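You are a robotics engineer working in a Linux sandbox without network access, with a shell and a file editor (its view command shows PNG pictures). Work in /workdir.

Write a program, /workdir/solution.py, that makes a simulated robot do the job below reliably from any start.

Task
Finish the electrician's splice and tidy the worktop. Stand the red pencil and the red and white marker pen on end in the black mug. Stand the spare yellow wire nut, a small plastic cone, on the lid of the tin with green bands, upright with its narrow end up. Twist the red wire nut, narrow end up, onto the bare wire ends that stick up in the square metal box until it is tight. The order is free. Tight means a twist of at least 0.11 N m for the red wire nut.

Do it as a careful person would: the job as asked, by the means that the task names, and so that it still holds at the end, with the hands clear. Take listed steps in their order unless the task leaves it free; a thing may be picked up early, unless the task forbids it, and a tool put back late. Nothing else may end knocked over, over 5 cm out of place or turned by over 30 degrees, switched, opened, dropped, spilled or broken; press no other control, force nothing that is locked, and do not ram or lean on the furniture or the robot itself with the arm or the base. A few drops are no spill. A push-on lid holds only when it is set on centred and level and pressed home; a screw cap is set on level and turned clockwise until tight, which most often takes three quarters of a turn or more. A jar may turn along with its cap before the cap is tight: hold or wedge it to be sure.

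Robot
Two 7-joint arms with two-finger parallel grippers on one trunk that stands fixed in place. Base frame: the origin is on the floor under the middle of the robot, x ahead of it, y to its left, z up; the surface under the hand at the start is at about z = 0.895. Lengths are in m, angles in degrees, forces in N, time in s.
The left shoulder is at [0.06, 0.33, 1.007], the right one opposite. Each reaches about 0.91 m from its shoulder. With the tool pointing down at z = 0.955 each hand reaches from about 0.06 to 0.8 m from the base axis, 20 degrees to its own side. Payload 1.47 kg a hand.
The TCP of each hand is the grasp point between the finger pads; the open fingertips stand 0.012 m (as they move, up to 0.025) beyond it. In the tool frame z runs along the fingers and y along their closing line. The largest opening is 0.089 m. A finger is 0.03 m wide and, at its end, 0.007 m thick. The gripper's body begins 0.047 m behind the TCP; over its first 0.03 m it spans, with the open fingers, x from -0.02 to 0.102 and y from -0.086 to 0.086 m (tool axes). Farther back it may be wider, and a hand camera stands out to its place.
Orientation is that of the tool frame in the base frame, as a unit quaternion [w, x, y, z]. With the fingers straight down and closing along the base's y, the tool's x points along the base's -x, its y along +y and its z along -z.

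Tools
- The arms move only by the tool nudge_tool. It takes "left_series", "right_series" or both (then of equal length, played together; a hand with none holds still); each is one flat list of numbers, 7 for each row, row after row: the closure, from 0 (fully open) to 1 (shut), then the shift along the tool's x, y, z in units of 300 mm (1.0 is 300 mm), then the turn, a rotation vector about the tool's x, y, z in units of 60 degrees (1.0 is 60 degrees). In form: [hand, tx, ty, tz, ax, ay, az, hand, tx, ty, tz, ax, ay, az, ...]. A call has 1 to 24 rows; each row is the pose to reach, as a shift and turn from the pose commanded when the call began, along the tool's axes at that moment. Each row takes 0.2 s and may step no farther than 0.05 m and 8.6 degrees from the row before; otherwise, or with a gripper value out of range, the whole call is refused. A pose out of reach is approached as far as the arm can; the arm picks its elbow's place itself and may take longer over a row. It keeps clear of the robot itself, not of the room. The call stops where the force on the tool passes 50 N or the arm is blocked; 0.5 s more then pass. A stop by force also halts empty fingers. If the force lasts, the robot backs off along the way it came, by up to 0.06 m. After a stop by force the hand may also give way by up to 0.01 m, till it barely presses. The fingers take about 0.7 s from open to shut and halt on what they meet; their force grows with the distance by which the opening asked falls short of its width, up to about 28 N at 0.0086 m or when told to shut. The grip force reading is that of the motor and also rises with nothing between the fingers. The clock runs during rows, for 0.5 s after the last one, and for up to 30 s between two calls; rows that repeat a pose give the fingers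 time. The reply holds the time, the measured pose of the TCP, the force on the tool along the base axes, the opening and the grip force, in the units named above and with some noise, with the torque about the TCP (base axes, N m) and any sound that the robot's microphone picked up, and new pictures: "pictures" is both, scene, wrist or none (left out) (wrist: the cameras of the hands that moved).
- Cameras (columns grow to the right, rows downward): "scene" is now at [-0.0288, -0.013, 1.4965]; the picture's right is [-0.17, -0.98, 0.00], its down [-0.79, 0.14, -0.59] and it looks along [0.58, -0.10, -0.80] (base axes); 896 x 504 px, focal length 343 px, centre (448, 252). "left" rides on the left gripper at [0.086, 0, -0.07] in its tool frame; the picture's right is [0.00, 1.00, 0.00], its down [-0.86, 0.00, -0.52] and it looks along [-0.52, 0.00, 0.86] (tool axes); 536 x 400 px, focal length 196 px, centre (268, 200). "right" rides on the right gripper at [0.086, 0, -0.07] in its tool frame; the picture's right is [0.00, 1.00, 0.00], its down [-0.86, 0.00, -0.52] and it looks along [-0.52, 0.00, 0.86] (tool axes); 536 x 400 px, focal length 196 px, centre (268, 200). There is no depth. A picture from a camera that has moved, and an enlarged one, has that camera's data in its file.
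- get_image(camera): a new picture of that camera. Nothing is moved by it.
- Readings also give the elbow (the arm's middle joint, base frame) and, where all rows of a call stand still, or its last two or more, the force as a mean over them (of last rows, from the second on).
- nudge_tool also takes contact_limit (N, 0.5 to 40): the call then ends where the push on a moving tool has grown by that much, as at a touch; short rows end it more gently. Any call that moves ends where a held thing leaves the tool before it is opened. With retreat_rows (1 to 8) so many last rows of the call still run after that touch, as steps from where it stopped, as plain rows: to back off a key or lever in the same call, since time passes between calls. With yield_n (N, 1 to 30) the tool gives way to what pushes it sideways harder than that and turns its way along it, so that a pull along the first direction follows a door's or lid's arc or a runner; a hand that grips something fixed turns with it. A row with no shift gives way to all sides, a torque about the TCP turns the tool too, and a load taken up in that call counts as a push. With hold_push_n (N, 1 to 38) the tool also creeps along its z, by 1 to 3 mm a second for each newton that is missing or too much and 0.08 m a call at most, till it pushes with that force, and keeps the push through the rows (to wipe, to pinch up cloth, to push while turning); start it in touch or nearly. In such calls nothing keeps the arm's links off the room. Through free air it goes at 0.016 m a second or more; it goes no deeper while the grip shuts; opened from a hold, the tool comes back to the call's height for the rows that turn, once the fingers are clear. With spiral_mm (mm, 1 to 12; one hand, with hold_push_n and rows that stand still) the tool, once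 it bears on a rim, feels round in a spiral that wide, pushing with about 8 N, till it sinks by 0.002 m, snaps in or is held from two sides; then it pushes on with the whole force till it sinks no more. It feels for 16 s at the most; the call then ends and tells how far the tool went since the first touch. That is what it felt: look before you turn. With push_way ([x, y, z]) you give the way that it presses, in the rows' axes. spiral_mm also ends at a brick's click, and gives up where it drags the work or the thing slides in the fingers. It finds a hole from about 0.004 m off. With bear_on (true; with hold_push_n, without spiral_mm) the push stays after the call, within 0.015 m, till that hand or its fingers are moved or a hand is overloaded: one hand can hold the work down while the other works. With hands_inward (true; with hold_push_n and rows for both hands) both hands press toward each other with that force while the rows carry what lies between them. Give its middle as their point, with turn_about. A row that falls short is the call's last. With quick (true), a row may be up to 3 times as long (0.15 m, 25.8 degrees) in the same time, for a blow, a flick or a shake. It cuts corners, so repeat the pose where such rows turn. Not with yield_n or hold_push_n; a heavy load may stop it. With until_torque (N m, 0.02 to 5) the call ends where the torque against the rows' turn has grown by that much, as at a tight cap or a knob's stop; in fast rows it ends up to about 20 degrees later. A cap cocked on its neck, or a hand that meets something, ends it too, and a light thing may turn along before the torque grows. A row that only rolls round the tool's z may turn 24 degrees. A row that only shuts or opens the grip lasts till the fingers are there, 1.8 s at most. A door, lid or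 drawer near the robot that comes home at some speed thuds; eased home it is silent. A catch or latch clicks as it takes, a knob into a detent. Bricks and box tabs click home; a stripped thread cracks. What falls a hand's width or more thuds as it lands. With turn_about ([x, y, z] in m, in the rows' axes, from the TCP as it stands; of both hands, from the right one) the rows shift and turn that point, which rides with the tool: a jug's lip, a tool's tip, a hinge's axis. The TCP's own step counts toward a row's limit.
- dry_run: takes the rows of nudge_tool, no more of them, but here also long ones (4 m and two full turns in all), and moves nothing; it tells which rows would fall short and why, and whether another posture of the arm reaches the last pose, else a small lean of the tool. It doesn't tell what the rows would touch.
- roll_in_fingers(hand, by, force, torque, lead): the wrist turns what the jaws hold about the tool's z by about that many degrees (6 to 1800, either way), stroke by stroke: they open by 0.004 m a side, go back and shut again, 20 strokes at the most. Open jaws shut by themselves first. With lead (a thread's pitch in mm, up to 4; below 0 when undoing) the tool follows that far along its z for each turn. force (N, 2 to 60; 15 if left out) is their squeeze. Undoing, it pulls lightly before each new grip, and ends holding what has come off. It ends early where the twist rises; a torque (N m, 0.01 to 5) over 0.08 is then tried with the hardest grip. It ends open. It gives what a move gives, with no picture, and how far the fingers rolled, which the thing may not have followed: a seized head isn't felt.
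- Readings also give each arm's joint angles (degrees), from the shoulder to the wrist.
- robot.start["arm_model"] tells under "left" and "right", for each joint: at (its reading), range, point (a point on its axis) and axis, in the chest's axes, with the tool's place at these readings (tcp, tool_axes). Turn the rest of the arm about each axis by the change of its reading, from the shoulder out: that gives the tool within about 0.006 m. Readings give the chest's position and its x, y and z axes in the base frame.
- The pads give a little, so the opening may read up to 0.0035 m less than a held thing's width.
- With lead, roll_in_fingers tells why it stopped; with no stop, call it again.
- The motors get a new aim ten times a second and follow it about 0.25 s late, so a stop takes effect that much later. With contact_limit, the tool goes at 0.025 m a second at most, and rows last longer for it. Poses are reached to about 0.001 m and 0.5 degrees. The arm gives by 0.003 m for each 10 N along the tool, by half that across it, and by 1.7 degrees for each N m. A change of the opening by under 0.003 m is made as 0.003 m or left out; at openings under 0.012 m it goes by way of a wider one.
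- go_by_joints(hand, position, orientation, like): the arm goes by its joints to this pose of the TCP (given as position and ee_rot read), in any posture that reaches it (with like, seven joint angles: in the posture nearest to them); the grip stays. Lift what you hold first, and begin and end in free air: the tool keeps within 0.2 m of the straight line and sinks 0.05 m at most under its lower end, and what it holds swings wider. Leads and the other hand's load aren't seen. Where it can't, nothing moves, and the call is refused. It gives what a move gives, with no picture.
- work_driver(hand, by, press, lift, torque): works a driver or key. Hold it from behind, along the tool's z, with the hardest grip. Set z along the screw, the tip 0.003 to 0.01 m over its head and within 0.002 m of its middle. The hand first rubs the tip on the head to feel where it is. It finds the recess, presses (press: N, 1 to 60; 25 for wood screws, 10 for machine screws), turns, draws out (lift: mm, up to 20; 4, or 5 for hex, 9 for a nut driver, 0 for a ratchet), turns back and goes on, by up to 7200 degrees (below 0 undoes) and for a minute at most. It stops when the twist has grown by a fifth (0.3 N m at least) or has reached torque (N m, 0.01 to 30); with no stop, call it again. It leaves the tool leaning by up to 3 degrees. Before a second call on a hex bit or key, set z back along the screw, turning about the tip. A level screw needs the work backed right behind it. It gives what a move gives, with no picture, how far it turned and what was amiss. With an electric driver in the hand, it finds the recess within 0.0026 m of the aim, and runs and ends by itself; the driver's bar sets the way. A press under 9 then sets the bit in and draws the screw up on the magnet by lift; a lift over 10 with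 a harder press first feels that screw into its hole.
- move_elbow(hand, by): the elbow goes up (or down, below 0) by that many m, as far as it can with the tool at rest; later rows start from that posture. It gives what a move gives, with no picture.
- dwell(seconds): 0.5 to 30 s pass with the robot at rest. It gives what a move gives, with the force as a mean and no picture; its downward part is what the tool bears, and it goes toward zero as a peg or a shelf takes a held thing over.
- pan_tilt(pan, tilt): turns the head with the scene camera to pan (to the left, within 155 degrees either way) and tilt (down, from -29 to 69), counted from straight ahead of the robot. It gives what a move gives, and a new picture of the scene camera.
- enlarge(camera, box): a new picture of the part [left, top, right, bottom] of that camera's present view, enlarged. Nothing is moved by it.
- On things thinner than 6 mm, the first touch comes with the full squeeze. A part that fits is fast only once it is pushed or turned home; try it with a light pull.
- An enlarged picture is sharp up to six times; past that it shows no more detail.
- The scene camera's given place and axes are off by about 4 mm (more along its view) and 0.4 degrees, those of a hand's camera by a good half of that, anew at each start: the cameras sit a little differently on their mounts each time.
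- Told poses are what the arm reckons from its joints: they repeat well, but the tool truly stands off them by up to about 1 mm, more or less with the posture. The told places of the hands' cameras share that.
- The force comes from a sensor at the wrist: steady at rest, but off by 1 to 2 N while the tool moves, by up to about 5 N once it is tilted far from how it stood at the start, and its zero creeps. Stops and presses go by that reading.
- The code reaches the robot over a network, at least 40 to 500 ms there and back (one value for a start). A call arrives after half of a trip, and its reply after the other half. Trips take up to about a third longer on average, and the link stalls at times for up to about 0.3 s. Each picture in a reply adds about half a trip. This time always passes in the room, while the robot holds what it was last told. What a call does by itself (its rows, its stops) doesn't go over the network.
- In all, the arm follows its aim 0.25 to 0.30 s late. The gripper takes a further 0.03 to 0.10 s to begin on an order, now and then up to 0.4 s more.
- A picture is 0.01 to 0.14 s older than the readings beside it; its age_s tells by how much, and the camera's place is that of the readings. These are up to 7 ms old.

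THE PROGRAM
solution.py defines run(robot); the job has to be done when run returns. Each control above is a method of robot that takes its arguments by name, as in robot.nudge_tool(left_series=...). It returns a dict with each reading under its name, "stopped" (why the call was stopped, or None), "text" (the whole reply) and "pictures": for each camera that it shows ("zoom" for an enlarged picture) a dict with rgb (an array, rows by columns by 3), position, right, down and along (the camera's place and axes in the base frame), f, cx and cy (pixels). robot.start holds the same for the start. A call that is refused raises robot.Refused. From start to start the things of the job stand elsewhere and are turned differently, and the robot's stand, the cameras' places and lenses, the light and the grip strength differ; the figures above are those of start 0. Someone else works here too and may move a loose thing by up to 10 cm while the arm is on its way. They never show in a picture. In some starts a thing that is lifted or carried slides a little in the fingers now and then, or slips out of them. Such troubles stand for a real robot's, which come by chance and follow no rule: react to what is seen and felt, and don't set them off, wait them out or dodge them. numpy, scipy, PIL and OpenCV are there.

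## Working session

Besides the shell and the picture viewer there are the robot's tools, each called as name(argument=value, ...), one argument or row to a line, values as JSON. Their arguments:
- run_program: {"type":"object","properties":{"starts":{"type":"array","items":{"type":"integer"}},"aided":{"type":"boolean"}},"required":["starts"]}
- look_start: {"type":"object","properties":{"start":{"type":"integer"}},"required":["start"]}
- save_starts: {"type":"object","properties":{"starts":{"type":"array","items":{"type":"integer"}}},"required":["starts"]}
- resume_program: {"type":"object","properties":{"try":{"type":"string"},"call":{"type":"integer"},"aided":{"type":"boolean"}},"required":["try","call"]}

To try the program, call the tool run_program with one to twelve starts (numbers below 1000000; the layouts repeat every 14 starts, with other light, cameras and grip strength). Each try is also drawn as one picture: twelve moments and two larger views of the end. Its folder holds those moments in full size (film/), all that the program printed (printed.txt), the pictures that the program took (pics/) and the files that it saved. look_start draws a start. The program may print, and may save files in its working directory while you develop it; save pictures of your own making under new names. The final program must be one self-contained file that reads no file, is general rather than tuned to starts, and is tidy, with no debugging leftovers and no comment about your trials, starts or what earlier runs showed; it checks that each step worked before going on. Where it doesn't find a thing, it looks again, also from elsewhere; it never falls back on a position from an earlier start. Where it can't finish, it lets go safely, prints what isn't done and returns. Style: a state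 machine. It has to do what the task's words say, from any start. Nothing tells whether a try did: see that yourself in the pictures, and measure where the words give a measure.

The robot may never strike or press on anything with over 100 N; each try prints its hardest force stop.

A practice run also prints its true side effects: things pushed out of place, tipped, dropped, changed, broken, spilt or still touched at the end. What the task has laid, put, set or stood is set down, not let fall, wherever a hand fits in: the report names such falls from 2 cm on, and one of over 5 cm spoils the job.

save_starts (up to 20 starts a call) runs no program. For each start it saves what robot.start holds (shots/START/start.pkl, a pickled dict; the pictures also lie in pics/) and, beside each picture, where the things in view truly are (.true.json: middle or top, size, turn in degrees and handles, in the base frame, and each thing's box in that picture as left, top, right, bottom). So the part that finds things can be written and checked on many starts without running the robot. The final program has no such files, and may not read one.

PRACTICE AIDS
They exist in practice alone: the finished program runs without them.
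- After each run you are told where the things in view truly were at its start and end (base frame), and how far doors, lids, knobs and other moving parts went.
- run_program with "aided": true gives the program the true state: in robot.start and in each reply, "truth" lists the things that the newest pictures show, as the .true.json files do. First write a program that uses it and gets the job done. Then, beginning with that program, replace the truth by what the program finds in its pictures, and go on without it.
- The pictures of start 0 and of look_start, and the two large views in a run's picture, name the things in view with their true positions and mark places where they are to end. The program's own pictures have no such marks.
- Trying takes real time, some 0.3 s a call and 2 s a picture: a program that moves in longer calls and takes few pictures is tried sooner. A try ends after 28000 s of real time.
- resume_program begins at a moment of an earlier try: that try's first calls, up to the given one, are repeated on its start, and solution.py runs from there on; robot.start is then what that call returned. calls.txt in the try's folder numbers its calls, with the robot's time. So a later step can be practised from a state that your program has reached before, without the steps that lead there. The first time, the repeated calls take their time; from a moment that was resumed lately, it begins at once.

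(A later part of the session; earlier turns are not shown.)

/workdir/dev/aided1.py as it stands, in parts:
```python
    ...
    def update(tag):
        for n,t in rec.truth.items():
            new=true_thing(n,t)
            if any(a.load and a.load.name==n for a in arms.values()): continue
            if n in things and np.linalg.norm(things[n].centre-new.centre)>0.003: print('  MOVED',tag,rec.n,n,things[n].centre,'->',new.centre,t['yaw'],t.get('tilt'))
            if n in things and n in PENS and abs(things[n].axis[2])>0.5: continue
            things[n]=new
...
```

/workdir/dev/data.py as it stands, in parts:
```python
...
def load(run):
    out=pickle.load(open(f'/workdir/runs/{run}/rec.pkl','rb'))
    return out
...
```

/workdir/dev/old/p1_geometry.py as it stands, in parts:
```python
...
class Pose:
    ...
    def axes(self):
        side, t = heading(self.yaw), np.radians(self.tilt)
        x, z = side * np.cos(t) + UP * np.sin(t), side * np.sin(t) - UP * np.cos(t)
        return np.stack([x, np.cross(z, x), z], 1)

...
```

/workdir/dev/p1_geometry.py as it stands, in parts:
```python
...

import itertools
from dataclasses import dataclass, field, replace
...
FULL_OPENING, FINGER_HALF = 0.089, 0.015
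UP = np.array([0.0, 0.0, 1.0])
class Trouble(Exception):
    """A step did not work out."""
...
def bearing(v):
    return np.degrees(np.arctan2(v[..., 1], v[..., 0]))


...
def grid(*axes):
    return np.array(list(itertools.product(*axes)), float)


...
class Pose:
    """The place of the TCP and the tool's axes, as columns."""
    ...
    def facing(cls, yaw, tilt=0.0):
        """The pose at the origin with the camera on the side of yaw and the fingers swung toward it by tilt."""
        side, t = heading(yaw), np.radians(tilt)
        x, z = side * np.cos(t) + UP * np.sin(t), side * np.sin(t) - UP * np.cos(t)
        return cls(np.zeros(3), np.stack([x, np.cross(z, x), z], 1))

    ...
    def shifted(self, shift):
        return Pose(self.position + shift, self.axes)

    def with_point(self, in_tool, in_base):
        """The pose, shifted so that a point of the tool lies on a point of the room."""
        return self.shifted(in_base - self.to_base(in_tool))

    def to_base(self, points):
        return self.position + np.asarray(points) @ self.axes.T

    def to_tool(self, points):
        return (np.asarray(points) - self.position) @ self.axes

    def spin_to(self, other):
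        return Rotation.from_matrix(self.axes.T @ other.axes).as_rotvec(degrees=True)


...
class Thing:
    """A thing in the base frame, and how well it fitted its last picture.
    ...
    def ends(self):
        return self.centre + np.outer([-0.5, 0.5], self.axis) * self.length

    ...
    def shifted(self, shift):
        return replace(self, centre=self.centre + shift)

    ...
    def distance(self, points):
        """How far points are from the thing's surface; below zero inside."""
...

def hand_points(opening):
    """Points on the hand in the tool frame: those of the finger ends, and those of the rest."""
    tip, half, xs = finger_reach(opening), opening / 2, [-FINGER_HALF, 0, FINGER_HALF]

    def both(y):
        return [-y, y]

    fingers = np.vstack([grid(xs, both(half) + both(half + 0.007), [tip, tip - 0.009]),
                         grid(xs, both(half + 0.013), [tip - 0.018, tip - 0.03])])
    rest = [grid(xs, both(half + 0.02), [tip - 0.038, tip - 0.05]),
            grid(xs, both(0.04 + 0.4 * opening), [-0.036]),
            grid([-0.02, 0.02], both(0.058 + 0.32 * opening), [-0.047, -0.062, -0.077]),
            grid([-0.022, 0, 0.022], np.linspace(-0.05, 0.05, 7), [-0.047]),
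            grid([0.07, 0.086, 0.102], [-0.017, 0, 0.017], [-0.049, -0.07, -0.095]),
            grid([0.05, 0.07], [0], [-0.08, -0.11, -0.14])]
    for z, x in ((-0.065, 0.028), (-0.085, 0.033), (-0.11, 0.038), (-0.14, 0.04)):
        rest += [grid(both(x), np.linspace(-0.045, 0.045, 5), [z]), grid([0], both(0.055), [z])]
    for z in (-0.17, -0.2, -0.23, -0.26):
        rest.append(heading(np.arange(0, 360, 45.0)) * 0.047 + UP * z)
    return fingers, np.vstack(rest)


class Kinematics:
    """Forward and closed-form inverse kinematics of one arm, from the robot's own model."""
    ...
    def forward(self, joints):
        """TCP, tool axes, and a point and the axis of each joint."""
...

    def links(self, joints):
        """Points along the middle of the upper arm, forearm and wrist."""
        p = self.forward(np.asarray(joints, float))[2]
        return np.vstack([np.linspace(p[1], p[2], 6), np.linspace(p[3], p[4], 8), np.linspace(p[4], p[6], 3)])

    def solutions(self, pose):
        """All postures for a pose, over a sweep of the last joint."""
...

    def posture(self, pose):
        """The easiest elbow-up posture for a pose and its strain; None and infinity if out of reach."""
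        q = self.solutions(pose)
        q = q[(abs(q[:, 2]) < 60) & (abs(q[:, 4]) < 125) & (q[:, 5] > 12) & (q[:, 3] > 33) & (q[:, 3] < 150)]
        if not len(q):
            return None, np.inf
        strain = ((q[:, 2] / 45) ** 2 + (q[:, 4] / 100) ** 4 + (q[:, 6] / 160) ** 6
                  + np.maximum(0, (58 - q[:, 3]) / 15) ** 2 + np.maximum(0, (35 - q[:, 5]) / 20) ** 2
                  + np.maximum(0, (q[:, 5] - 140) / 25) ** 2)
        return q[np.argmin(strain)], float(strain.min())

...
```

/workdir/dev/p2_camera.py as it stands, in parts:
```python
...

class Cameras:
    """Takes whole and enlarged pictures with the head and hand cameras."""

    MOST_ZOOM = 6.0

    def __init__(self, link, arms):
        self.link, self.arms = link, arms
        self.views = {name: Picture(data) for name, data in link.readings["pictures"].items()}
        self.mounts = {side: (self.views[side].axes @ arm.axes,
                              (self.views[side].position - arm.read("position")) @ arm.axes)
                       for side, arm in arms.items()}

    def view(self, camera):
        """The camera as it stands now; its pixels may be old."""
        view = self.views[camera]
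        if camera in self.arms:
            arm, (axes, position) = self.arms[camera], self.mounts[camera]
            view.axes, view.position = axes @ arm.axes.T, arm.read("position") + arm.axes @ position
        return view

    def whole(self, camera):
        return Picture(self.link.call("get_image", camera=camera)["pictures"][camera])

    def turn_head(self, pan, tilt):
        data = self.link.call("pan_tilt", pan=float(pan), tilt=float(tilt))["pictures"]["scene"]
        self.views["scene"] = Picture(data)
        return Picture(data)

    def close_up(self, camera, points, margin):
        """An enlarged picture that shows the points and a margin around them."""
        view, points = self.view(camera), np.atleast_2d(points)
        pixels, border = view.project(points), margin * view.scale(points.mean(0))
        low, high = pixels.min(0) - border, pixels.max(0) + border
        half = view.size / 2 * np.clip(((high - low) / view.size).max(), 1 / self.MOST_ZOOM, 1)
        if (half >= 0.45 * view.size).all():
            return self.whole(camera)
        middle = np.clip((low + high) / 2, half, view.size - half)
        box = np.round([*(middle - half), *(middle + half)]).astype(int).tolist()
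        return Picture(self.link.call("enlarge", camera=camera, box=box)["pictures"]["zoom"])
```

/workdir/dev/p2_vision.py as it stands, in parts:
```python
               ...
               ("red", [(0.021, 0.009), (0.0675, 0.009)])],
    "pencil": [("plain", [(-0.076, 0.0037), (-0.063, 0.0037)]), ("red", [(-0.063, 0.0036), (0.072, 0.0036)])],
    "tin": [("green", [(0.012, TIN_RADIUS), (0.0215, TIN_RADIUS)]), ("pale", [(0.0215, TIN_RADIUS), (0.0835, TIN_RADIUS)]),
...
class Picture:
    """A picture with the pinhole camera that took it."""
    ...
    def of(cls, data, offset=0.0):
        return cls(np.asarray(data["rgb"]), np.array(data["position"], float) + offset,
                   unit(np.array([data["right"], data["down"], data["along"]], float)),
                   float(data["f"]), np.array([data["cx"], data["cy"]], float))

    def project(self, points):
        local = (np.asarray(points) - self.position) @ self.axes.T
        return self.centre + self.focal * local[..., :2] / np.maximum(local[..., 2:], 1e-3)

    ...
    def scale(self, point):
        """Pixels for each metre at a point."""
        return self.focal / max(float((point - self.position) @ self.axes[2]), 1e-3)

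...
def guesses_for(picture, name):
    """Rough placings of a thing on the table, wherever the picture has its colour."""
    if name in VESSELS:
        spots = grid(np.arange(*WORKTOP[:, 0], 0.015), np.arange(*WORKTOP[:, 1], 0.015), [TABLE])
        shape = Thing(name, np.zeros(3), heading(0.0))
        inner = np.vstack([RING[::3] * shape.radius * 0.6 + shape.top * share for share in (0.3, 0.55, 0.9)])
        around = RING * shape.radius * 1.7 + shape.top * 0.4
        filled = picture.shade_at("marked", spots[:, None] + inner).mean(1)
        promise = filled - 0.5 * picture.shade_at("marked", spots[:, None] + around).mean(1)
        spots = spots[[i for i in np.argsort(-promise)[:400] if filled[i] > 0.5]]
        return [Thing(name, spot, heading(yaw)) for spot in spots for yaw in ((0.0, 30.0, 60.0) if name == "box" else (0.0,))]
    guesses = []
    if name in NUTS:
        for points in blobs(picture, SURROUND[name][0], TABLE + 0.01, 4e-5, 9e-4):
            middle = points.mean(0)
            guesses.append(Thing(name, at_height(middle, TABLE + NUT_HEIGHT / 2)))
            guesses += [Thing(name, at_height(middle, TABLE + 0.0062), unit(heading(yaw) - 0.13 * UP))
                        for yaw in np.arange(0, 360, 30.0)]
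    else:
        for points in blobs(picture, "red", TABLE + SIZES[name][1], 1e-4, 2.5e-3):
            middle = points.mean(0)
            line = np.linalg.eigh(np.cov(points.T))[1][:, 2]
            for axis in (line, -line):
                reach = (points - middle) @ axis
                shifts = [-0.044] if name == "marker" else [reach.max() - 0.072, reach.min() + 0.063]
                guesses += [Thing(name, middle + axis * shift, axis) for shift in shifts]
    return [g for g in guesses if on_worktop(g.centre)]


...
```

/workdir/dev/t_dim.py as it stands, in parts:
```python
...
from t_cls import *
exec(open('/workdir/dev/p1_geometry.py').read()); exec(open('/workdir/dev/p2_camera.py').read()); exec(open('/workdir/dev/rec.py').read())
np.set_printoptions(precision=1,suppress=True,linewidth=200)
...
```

View /workdir/v/a.png

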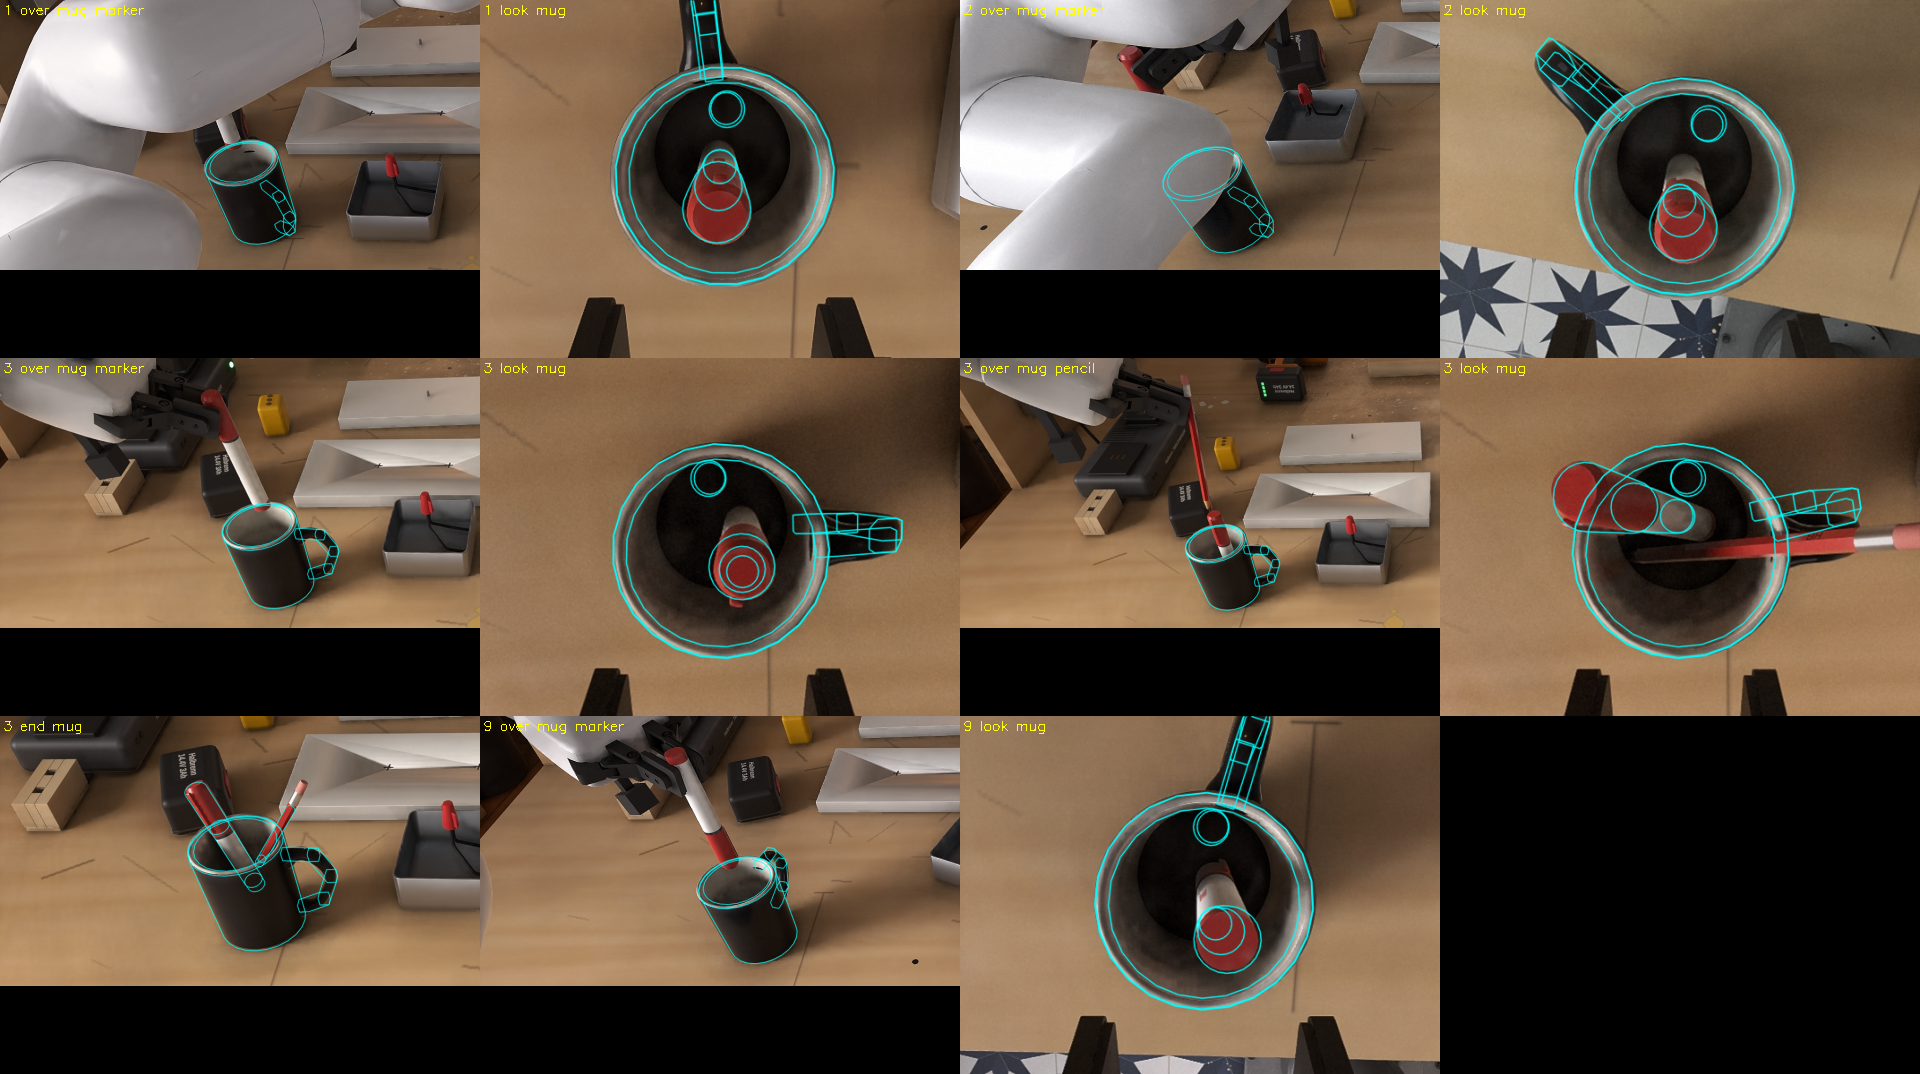

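```bash
cd /workdir; python3 - <<'EOF'
p='/workdir/dev/p2_vision.py'; s=open(p).read()
s=s.replace('''[("plain", [(-0.076, 0.0037), (-0.063, 0.0037)]), ("red", [(-0.063, 0.0036), (0.072, 0.0036)])],''','''[("red", [(-0.0675, 0.0036), (0.0675, 0.0036)])],''')
s=s.replace('''            for axis in (line, -line):
                reach = (points - middle) @ axis
                shifts = [-0.044] if name == "marker" else [reach.max() - 0.072, reach.min() + 0.063]
                guesses += [Thing(name, middle + axis * shift, axis) for shift in shifts]
''','''            guesses += [Thing(name, middle + axis * (((points - middle) @ axis).max() - 0.0675), axis)
                        for axis in (line, -line)]
''')
s+='''

class Cameras:
    """Takes whole, enlarged and pieced pictures with the head and hand cameras."""

    HEAD_PAN, HEAD_TILT = 0.0, 46.0
    MOST_ZOOM, TILE_ZOOM = 6, 3

    def __init__(self, link, arms):
        self.link, self.arms = link, arms
        self.views = {name: Picture.of(data) for name, data in link.readings["pictures"].items()}
        self.mounts = {side: (self.views[side].axes @ arm.pose.axes, arm.pose.to_tool(self.views[side].position))
                       for side, arm in arms.items()}
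        self.head_errors = {}

    @property
    def head_offset(self):
        """The shift that brings what the head camera tells into line with what the hands' cameras tell."""
        return np.median(list(self.head_errors.values()), 0) if self.head_errors else np.zeros(3)

    def view(self, camera):
        """The camera as it stands now, with old pixels."""
        old = self.views[camera]
        if camera not in self.arms:
            return old
        pose, (axes, position) = self.arms[camera].pose, self.mounts[camera]
        return Picture(old.rgb, pose.to_base(position), axes @ pose.axes.T, old.focal, old.centre)

    def picture(self, camera, data):
        return Picture.of(data, 0.0 if camera in self.arms else self.head_offset)

    def aim_head(self):
        reply = self.link.call("pan_tilt", pan=self.HEAD_PAN, tilt=self.HEAD_TILT)
        self.views["scene"] = Picture.of(reply["pictures"]["scene"])

    def whole(self, camera):
        return self.picture(camera, self.link.call("get_image", camera=camera)["pictures"][camera])

    def enlarged(self, camera, corner, size):
        box = [int(v) for v in (*corner, *(corner + size))]
        return self.picture(camera, self.link.call("enlarge", camera=camera, box=box)["pictures"]["zoom"])

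    def close_up(self, camera, points, margin):
        """An enlarged picture that shows the points and a margin around them."""
        view, points = self.view(camera), np.atleast_2d(points)
        pixels, border = view.project(points), margin * view.scale(points.mean(0))
        low, high = pixels.min(0) - border, pixels.max(0) + border
        share = max(((high - low) / view.size).max(), 1 / self.MOST_ZOOM)
        if share > 0.85:
            return self.whole(camera)
        size = np.round(view.size * share)
        return self.enlarged(camera, np.round(np.clip((low + high - size) / 2, 0, view.size - size)), size)

    def pieced(self, camera, points):
        """One sharp picture of the part of the view that holds the points, pieced from enlarged ones."""
        view, zoom = self.view(camera), self.TILE_ZOOM
        pixels, size = view.project(points), view.size // zoom
        low = np.clip(pixels.min(0), 0, view.size - size).astype(int)
        high = np.clip(pixels.max(0), low + size, view.size).astype(int)
        canvas = np.zeros((*((high - low) * zoom)[::-1], 3), np.uint8)
        counts = np.ceil((high - low) / size).astype(int)
        for corner in grid(*(np.linspace(a, b, n) for a, b, n in zip(low, high - size, counts))).astype(int):
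            tile = self.enlarged(camera, corner, size)
            (x, y), (w, h) = (corner - low) * zoom, size * zoom
            canvas[y:y + h, x:x + w] = cv2.resize(tile.rgb, (int(w), int(h)), interpolation=cv2.INTER_AREA)
        return Picture(canvas, tile.position, tile.axes, view.focal * zoom, (view.centre - low) * zoom)
'''
open(p,'w').write(s)

p='/workdir/dev/p1_geometry.py'; s=open(p).read()
i=s.index('    def posture(self, pose):')
s=s[:i]+'''    def posture(self, pose, near=None):
        """The easiest elbow-up posture for a pose and its strain; None and infinity if out of reach."""
        q = self.solutions(pose)
        q = q[(abs(q[:, 2]) < 60) & (abs(q[:, 4]) < 125) & (q[:, 5] > 12) & (q[:, 3] > 33) & (q[:, 3] < 150)]
        if not len(q):
            return None, np.inf
        strain = ((q[:, 2] / 45) ** 2 + (q[:, 4] / 100) ** 4 + (q[:, 6] / 160) ** 6
                  + np.maximum(0, (58 - q[:, 3]) / 15) ** 2 + np.maximum(0, (35 - q[:, 5]) / 20) ** 2
                  + np.maximum(0, (q[:, 5] - 125) / 20) ** 2)
        if near is not None:
            strain += (((q - near) / 60) ** 2).sum(1)
        return q[np.argmin(strain)], float(strain.min())

    def outward(self, point):
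        """The bearing of a point from the shoulder: the tool's yaw there in the middle of the last joint's range."""
        return float(bearing(point - self.shoulder))
'''
s=s.replace('''    def links(self, joints):
        """Points along the middle of the upper arm, forearm and wrist."""
        p = self.forward(np.asarray(joints, float))[2]
        return np.vstack([np.linspace(p[1], p[2], 6), np.linspace(p[3], p[4], 8), np.linspace(p[4], p[6], 3)])
''','''    def shape(self, joints):
        """The tool's pose, and points along the middle of the upper arm, forearm and wrist."""
        tcp, tool, p, _ = self.forward(joints)
        links = np.linspace(p[1], p[2], 6)[2:], np.linspace(p[3], p[4], 8), np.linspace(p[4], p[6], 3)
        return Pose(tcp, tool), np.vstack(links)
''')
s=s.replace('''def hand_points(opening):
    """Points on the hand in the tool frame: those of the finger ends, and those of the rest."""''','''@functools.lru_cache
def hand_points(opening):
    """Points on the hand in the tool frame: those of the finger ends, and those of the rest."""''').replace('import itertools','import functools\nimport itertools')
open(p,'w').write(s)
EOF
cat > dev/p3_motion.py <<'EOF'


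# ------------------------------------------------------------------- motion

class Link:
    """Passes calls to the robot and keeps its newest readings."""

    def __init__(self, robot):
        self.robot, self.readings = robot, dict(robot.start)

    def call(self, name, **arguments):
        try:
            reply = getattr(self.robot, name)(**arguments)
        except self.robot.Refused as refusal:
            raise Trouble(f"{name} was refused: {refusal}") from refusal
        self.readings.update(reply)
        return reply


class Arm:
    """One arm: its readings, the grasp of what it holds, and the ways in which the job moves it."""

    ROWS, ROW_SHIFT, ROW_TURN = 24, 0.3, 60.0
    STEP, TURN_STEP = 0.02, 7.0
    STILL = (np.zeros(3), np.zeros(3))

    def __init__(self, link, side):
        self.link, self.side = link, side
        self.model = Kinematics(link.readings["arm_model"][side], np.array(link.readings["chest position"]))
        self.closure = float(np.clip(1 - self.width / FULL_OPENING, 0, 1))
        self.load = None

    def read(self, name):
        return np.array(self.link.readings[f"{self.side}_{name}"], float)

    @property
    def width(self):
        return float(self.read("width"))

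    @property
    def joints(self):
        return self.read("joint angles")

    @property
    def pose(self):
        return Pose(self.read("position"), Rotation.from_quat(np.roll(self.read("ee_rot"), -1)).as_matrix())

    def rows(self, rows, **options):
        """Plays rows of shift and turn along the tool's axes; returns why it stopped, if it did."""
        series = [float(v) for shift, spin in rows
                  for v in (self.closure, *np.divide(shift, self.ROW_SHIFT), *np.divide(spin, self.ROW_TURN))]
        return self.link.call("nudge_tool", **{f"{self.side}_series": series}, **options)["stopped"]

    def head_for(self, goal, step, **options):
        """Goes straight toward a pose, as far as one call takes it; returns why it stopped, if it did."""
        shift, spin = self.pose.to_tool(goal.position), self.pose.spin_to(goal)
        count = int(max(np.linalg.norm(shift) / step, np.linalg.norm(spin) / self.TURN_STEP)) + 1
        shares = [*np.linspace(0, 1, count + 1)[1:], 1.0][:self.ROWS]
        return self.rows([(shift * s, spin * s) for s in shares], **options)

    def miss(self, goal):
        """How far the tool is off a pose, with a degree counted as two millimetres."""
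        return max(np.linalg.norm(self.pose.position - goal.position), 0.002 * np.linalg.norm(self.pose.spin_to(goal)))

    def move(self, goal, within=0.002, step=STEP, **options):
        """Goes straight to a pose and checks that it arrives."""
        for _ in range(4):
            stopped = self.head_for(goal, step, **options)
            if stopped:
                raise Trouble(f"the {self.side} hand was stopped: {stopped}")
            if self.miss(goal) < within:
                return
        if self.miss(goal) > 2 * within + 0.002:
            raise Trouble(f"the {self.side} hand fell short of its place")

    def feel(self, shift, force=2.0, step=0.002):
        """Creeps along a shift until it touches something; tells whether it did."""
        goal = self.pose.shifted(shift)
        for _ in range(int(np.linalg.norm(shift) / step / self.ROWS) + 1):
            if self.head_for(goal, step, contact_limit=force):
                return True
        return False

    def open_to(self, opening):
        self.closure = float(np.clip(1 - opening / FULL_OPENING, 0, 1))
        self.rows([self.STILL] * 2)

    def swing(self, pose, joints):
        """Goes to a pose by the joints, in the given posture."""
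        quaternion = np.roll(Rotation.from_matrix(pose.axes).as_quat(), 1)
        stopped = self.link.call("go_by_joints", hand=self.side, position=pose.position.tolist(),
                                 orientation=quaternion.tolist(), like=joints.tolist())["stopped"]
        if stopped:
            raise Trouble(f"the {self.side} arm was stopped: {stopped}")


# ----------------------------------------------------------------- planning

@dataclass
class Grasp:
    """Where the hand shuts on a thing, and the thing in the tool frame, with its axis toward the end that is to be up."""
    pose: Pose
    opening: float
    held: Thing
    cost: float = 0.0

    @property
    def name(self):
        return self.held.name

    @property
    def foot(self):
        return self.held.ends[0]

    def carried(self, pose):
        return Thing(self.name, pose.to_base(self.held.centre), pose.axes @ self.held.axis)

    def standing(self, foot, yaw, lean=0.0):
        """The tool pose that stands the thing on a point, leaning away from the hand."""
        tilt = np.degrees(np.arctan2(self.held.axis[0], -self.held.axis[2]))
        return Pose.facing(yaw, tilt - np.sign(tilt) * lean).with_point(self.foot, foot)


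def hover(pose, height=0.045):
    return pose.shifted(UP * height)


class Planner:
    """Chooses viewpoints, grasps, places and routes that are in reach and keep clear of the known things."""

    CRUISE = 0.135  # above the table, for whatever travels far
    LINK_RADIUS = 0.055
    EYE = np.array([0.086, 0.0, -0.07])

    def __init__(self, things):
        self.things = things

    def others(self, *names):
        return [thing for name, thing in self.things.items() if name not in names]

    @staticmethod
    def gap(points, things):
        return np.min([t.distance(points).min(-1) for t in things] + [np.ones(points.shape[:-2])], 0)

    def clearance(self, shapes, opening, things, load=None):
        """For each shape of the arm, the least gap that arm, hand and load leave."""
        fingers, body, links = (np.array([pose.to_base(points) for pose, _ in shapes]) for points in hand_points(opening)), None, None
        return fingers
EOF
python3 - <<'EOF'
import json,glob,pickle
for s in (0,9):
    print(json.dumps(json.load(open(glob.glob(f'/workdir/shots/{s}/pics/*scene*.true.json')[0])))[:700])
EOF
ls shots/0 shots/0/pics
```

```text
{"time_s": 0.0, "things": [{"name": "pencil", "centre": [0.384, -0.253, 0.899], "size": [0.172, 0.008, 0.008], "yaw": -108.0, "tilt": 0, "foot_top_z": [0.895, 0.903], "box": [486, 243, 568, 254]}, {"name": "mug2", "top": [0.496, 0.421, 0.902], "size": [0.051, 0.051], "yaw": 103.0}, {"name": "marker pen", "centre": [0.456, 0.223, 0.904], "size": [0.135, 0.02, 0.018], "yaw": 70.0, "tilt": 0, "foot_top_z": [0.895, 0.913], "box": [270, 245, 333, 262]}, {"name": "yellow wire nut", "centre": [0.51, -0.395, 0.908], "size": [0.016, 0.015, 0.026], "yaw": -92.0, "tilt": 0, "foot_top_z": [0.895, 0.921], "box": [562, 192, 572, 203]}, {"name":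 "enamel tin", "centre": [0.63, -0.475, 0.955], "size": [0.108
{"time_s": 0.0, "things": [{"name": "pencil", "centre": [0.618, -0.221, 0.899], "size": [0.172, 0.008, 0.008], "yaw": 71.0, "tilt": 0, "foot_top_z": [0.895, 0.903], "box": [459, 250, 527, 260]}, {"name": "mug2", "top": [0.504, 0.34, 0.902], "size": [0.051, 0.051], "yaw": -14.0}, {"name": "marker pen", "centre": [0.458, 0.177, 0.904], "size": [0.135, 0.02, 0.018], "yaw": -5.0, "tilt": 0, "foot_top_z": [0.895, 0.913], "box": [315, 297, 337, 355]}, {"name": "yellow wire nut", "centre": [0.555, -0.361, 0.908], "size": [0.016, 0.015, 0.026], "yaw": 101.0, "tilt": 0, "foot_top_z": [0.895, 0.921], "box": [550, 259, 556, 269]}, {"name": "enamel tin", "centre": [0.457, -0.365, 0.955], "size": [0.108,
shots/0:
pics
start.pkl

shots/0/pics:
000_left.json
000_left.png
000_left.true.json
000_right.json
000_right.png
000_right.true.json
000_scene.json
000_scene.png
000_scene.true.json
```

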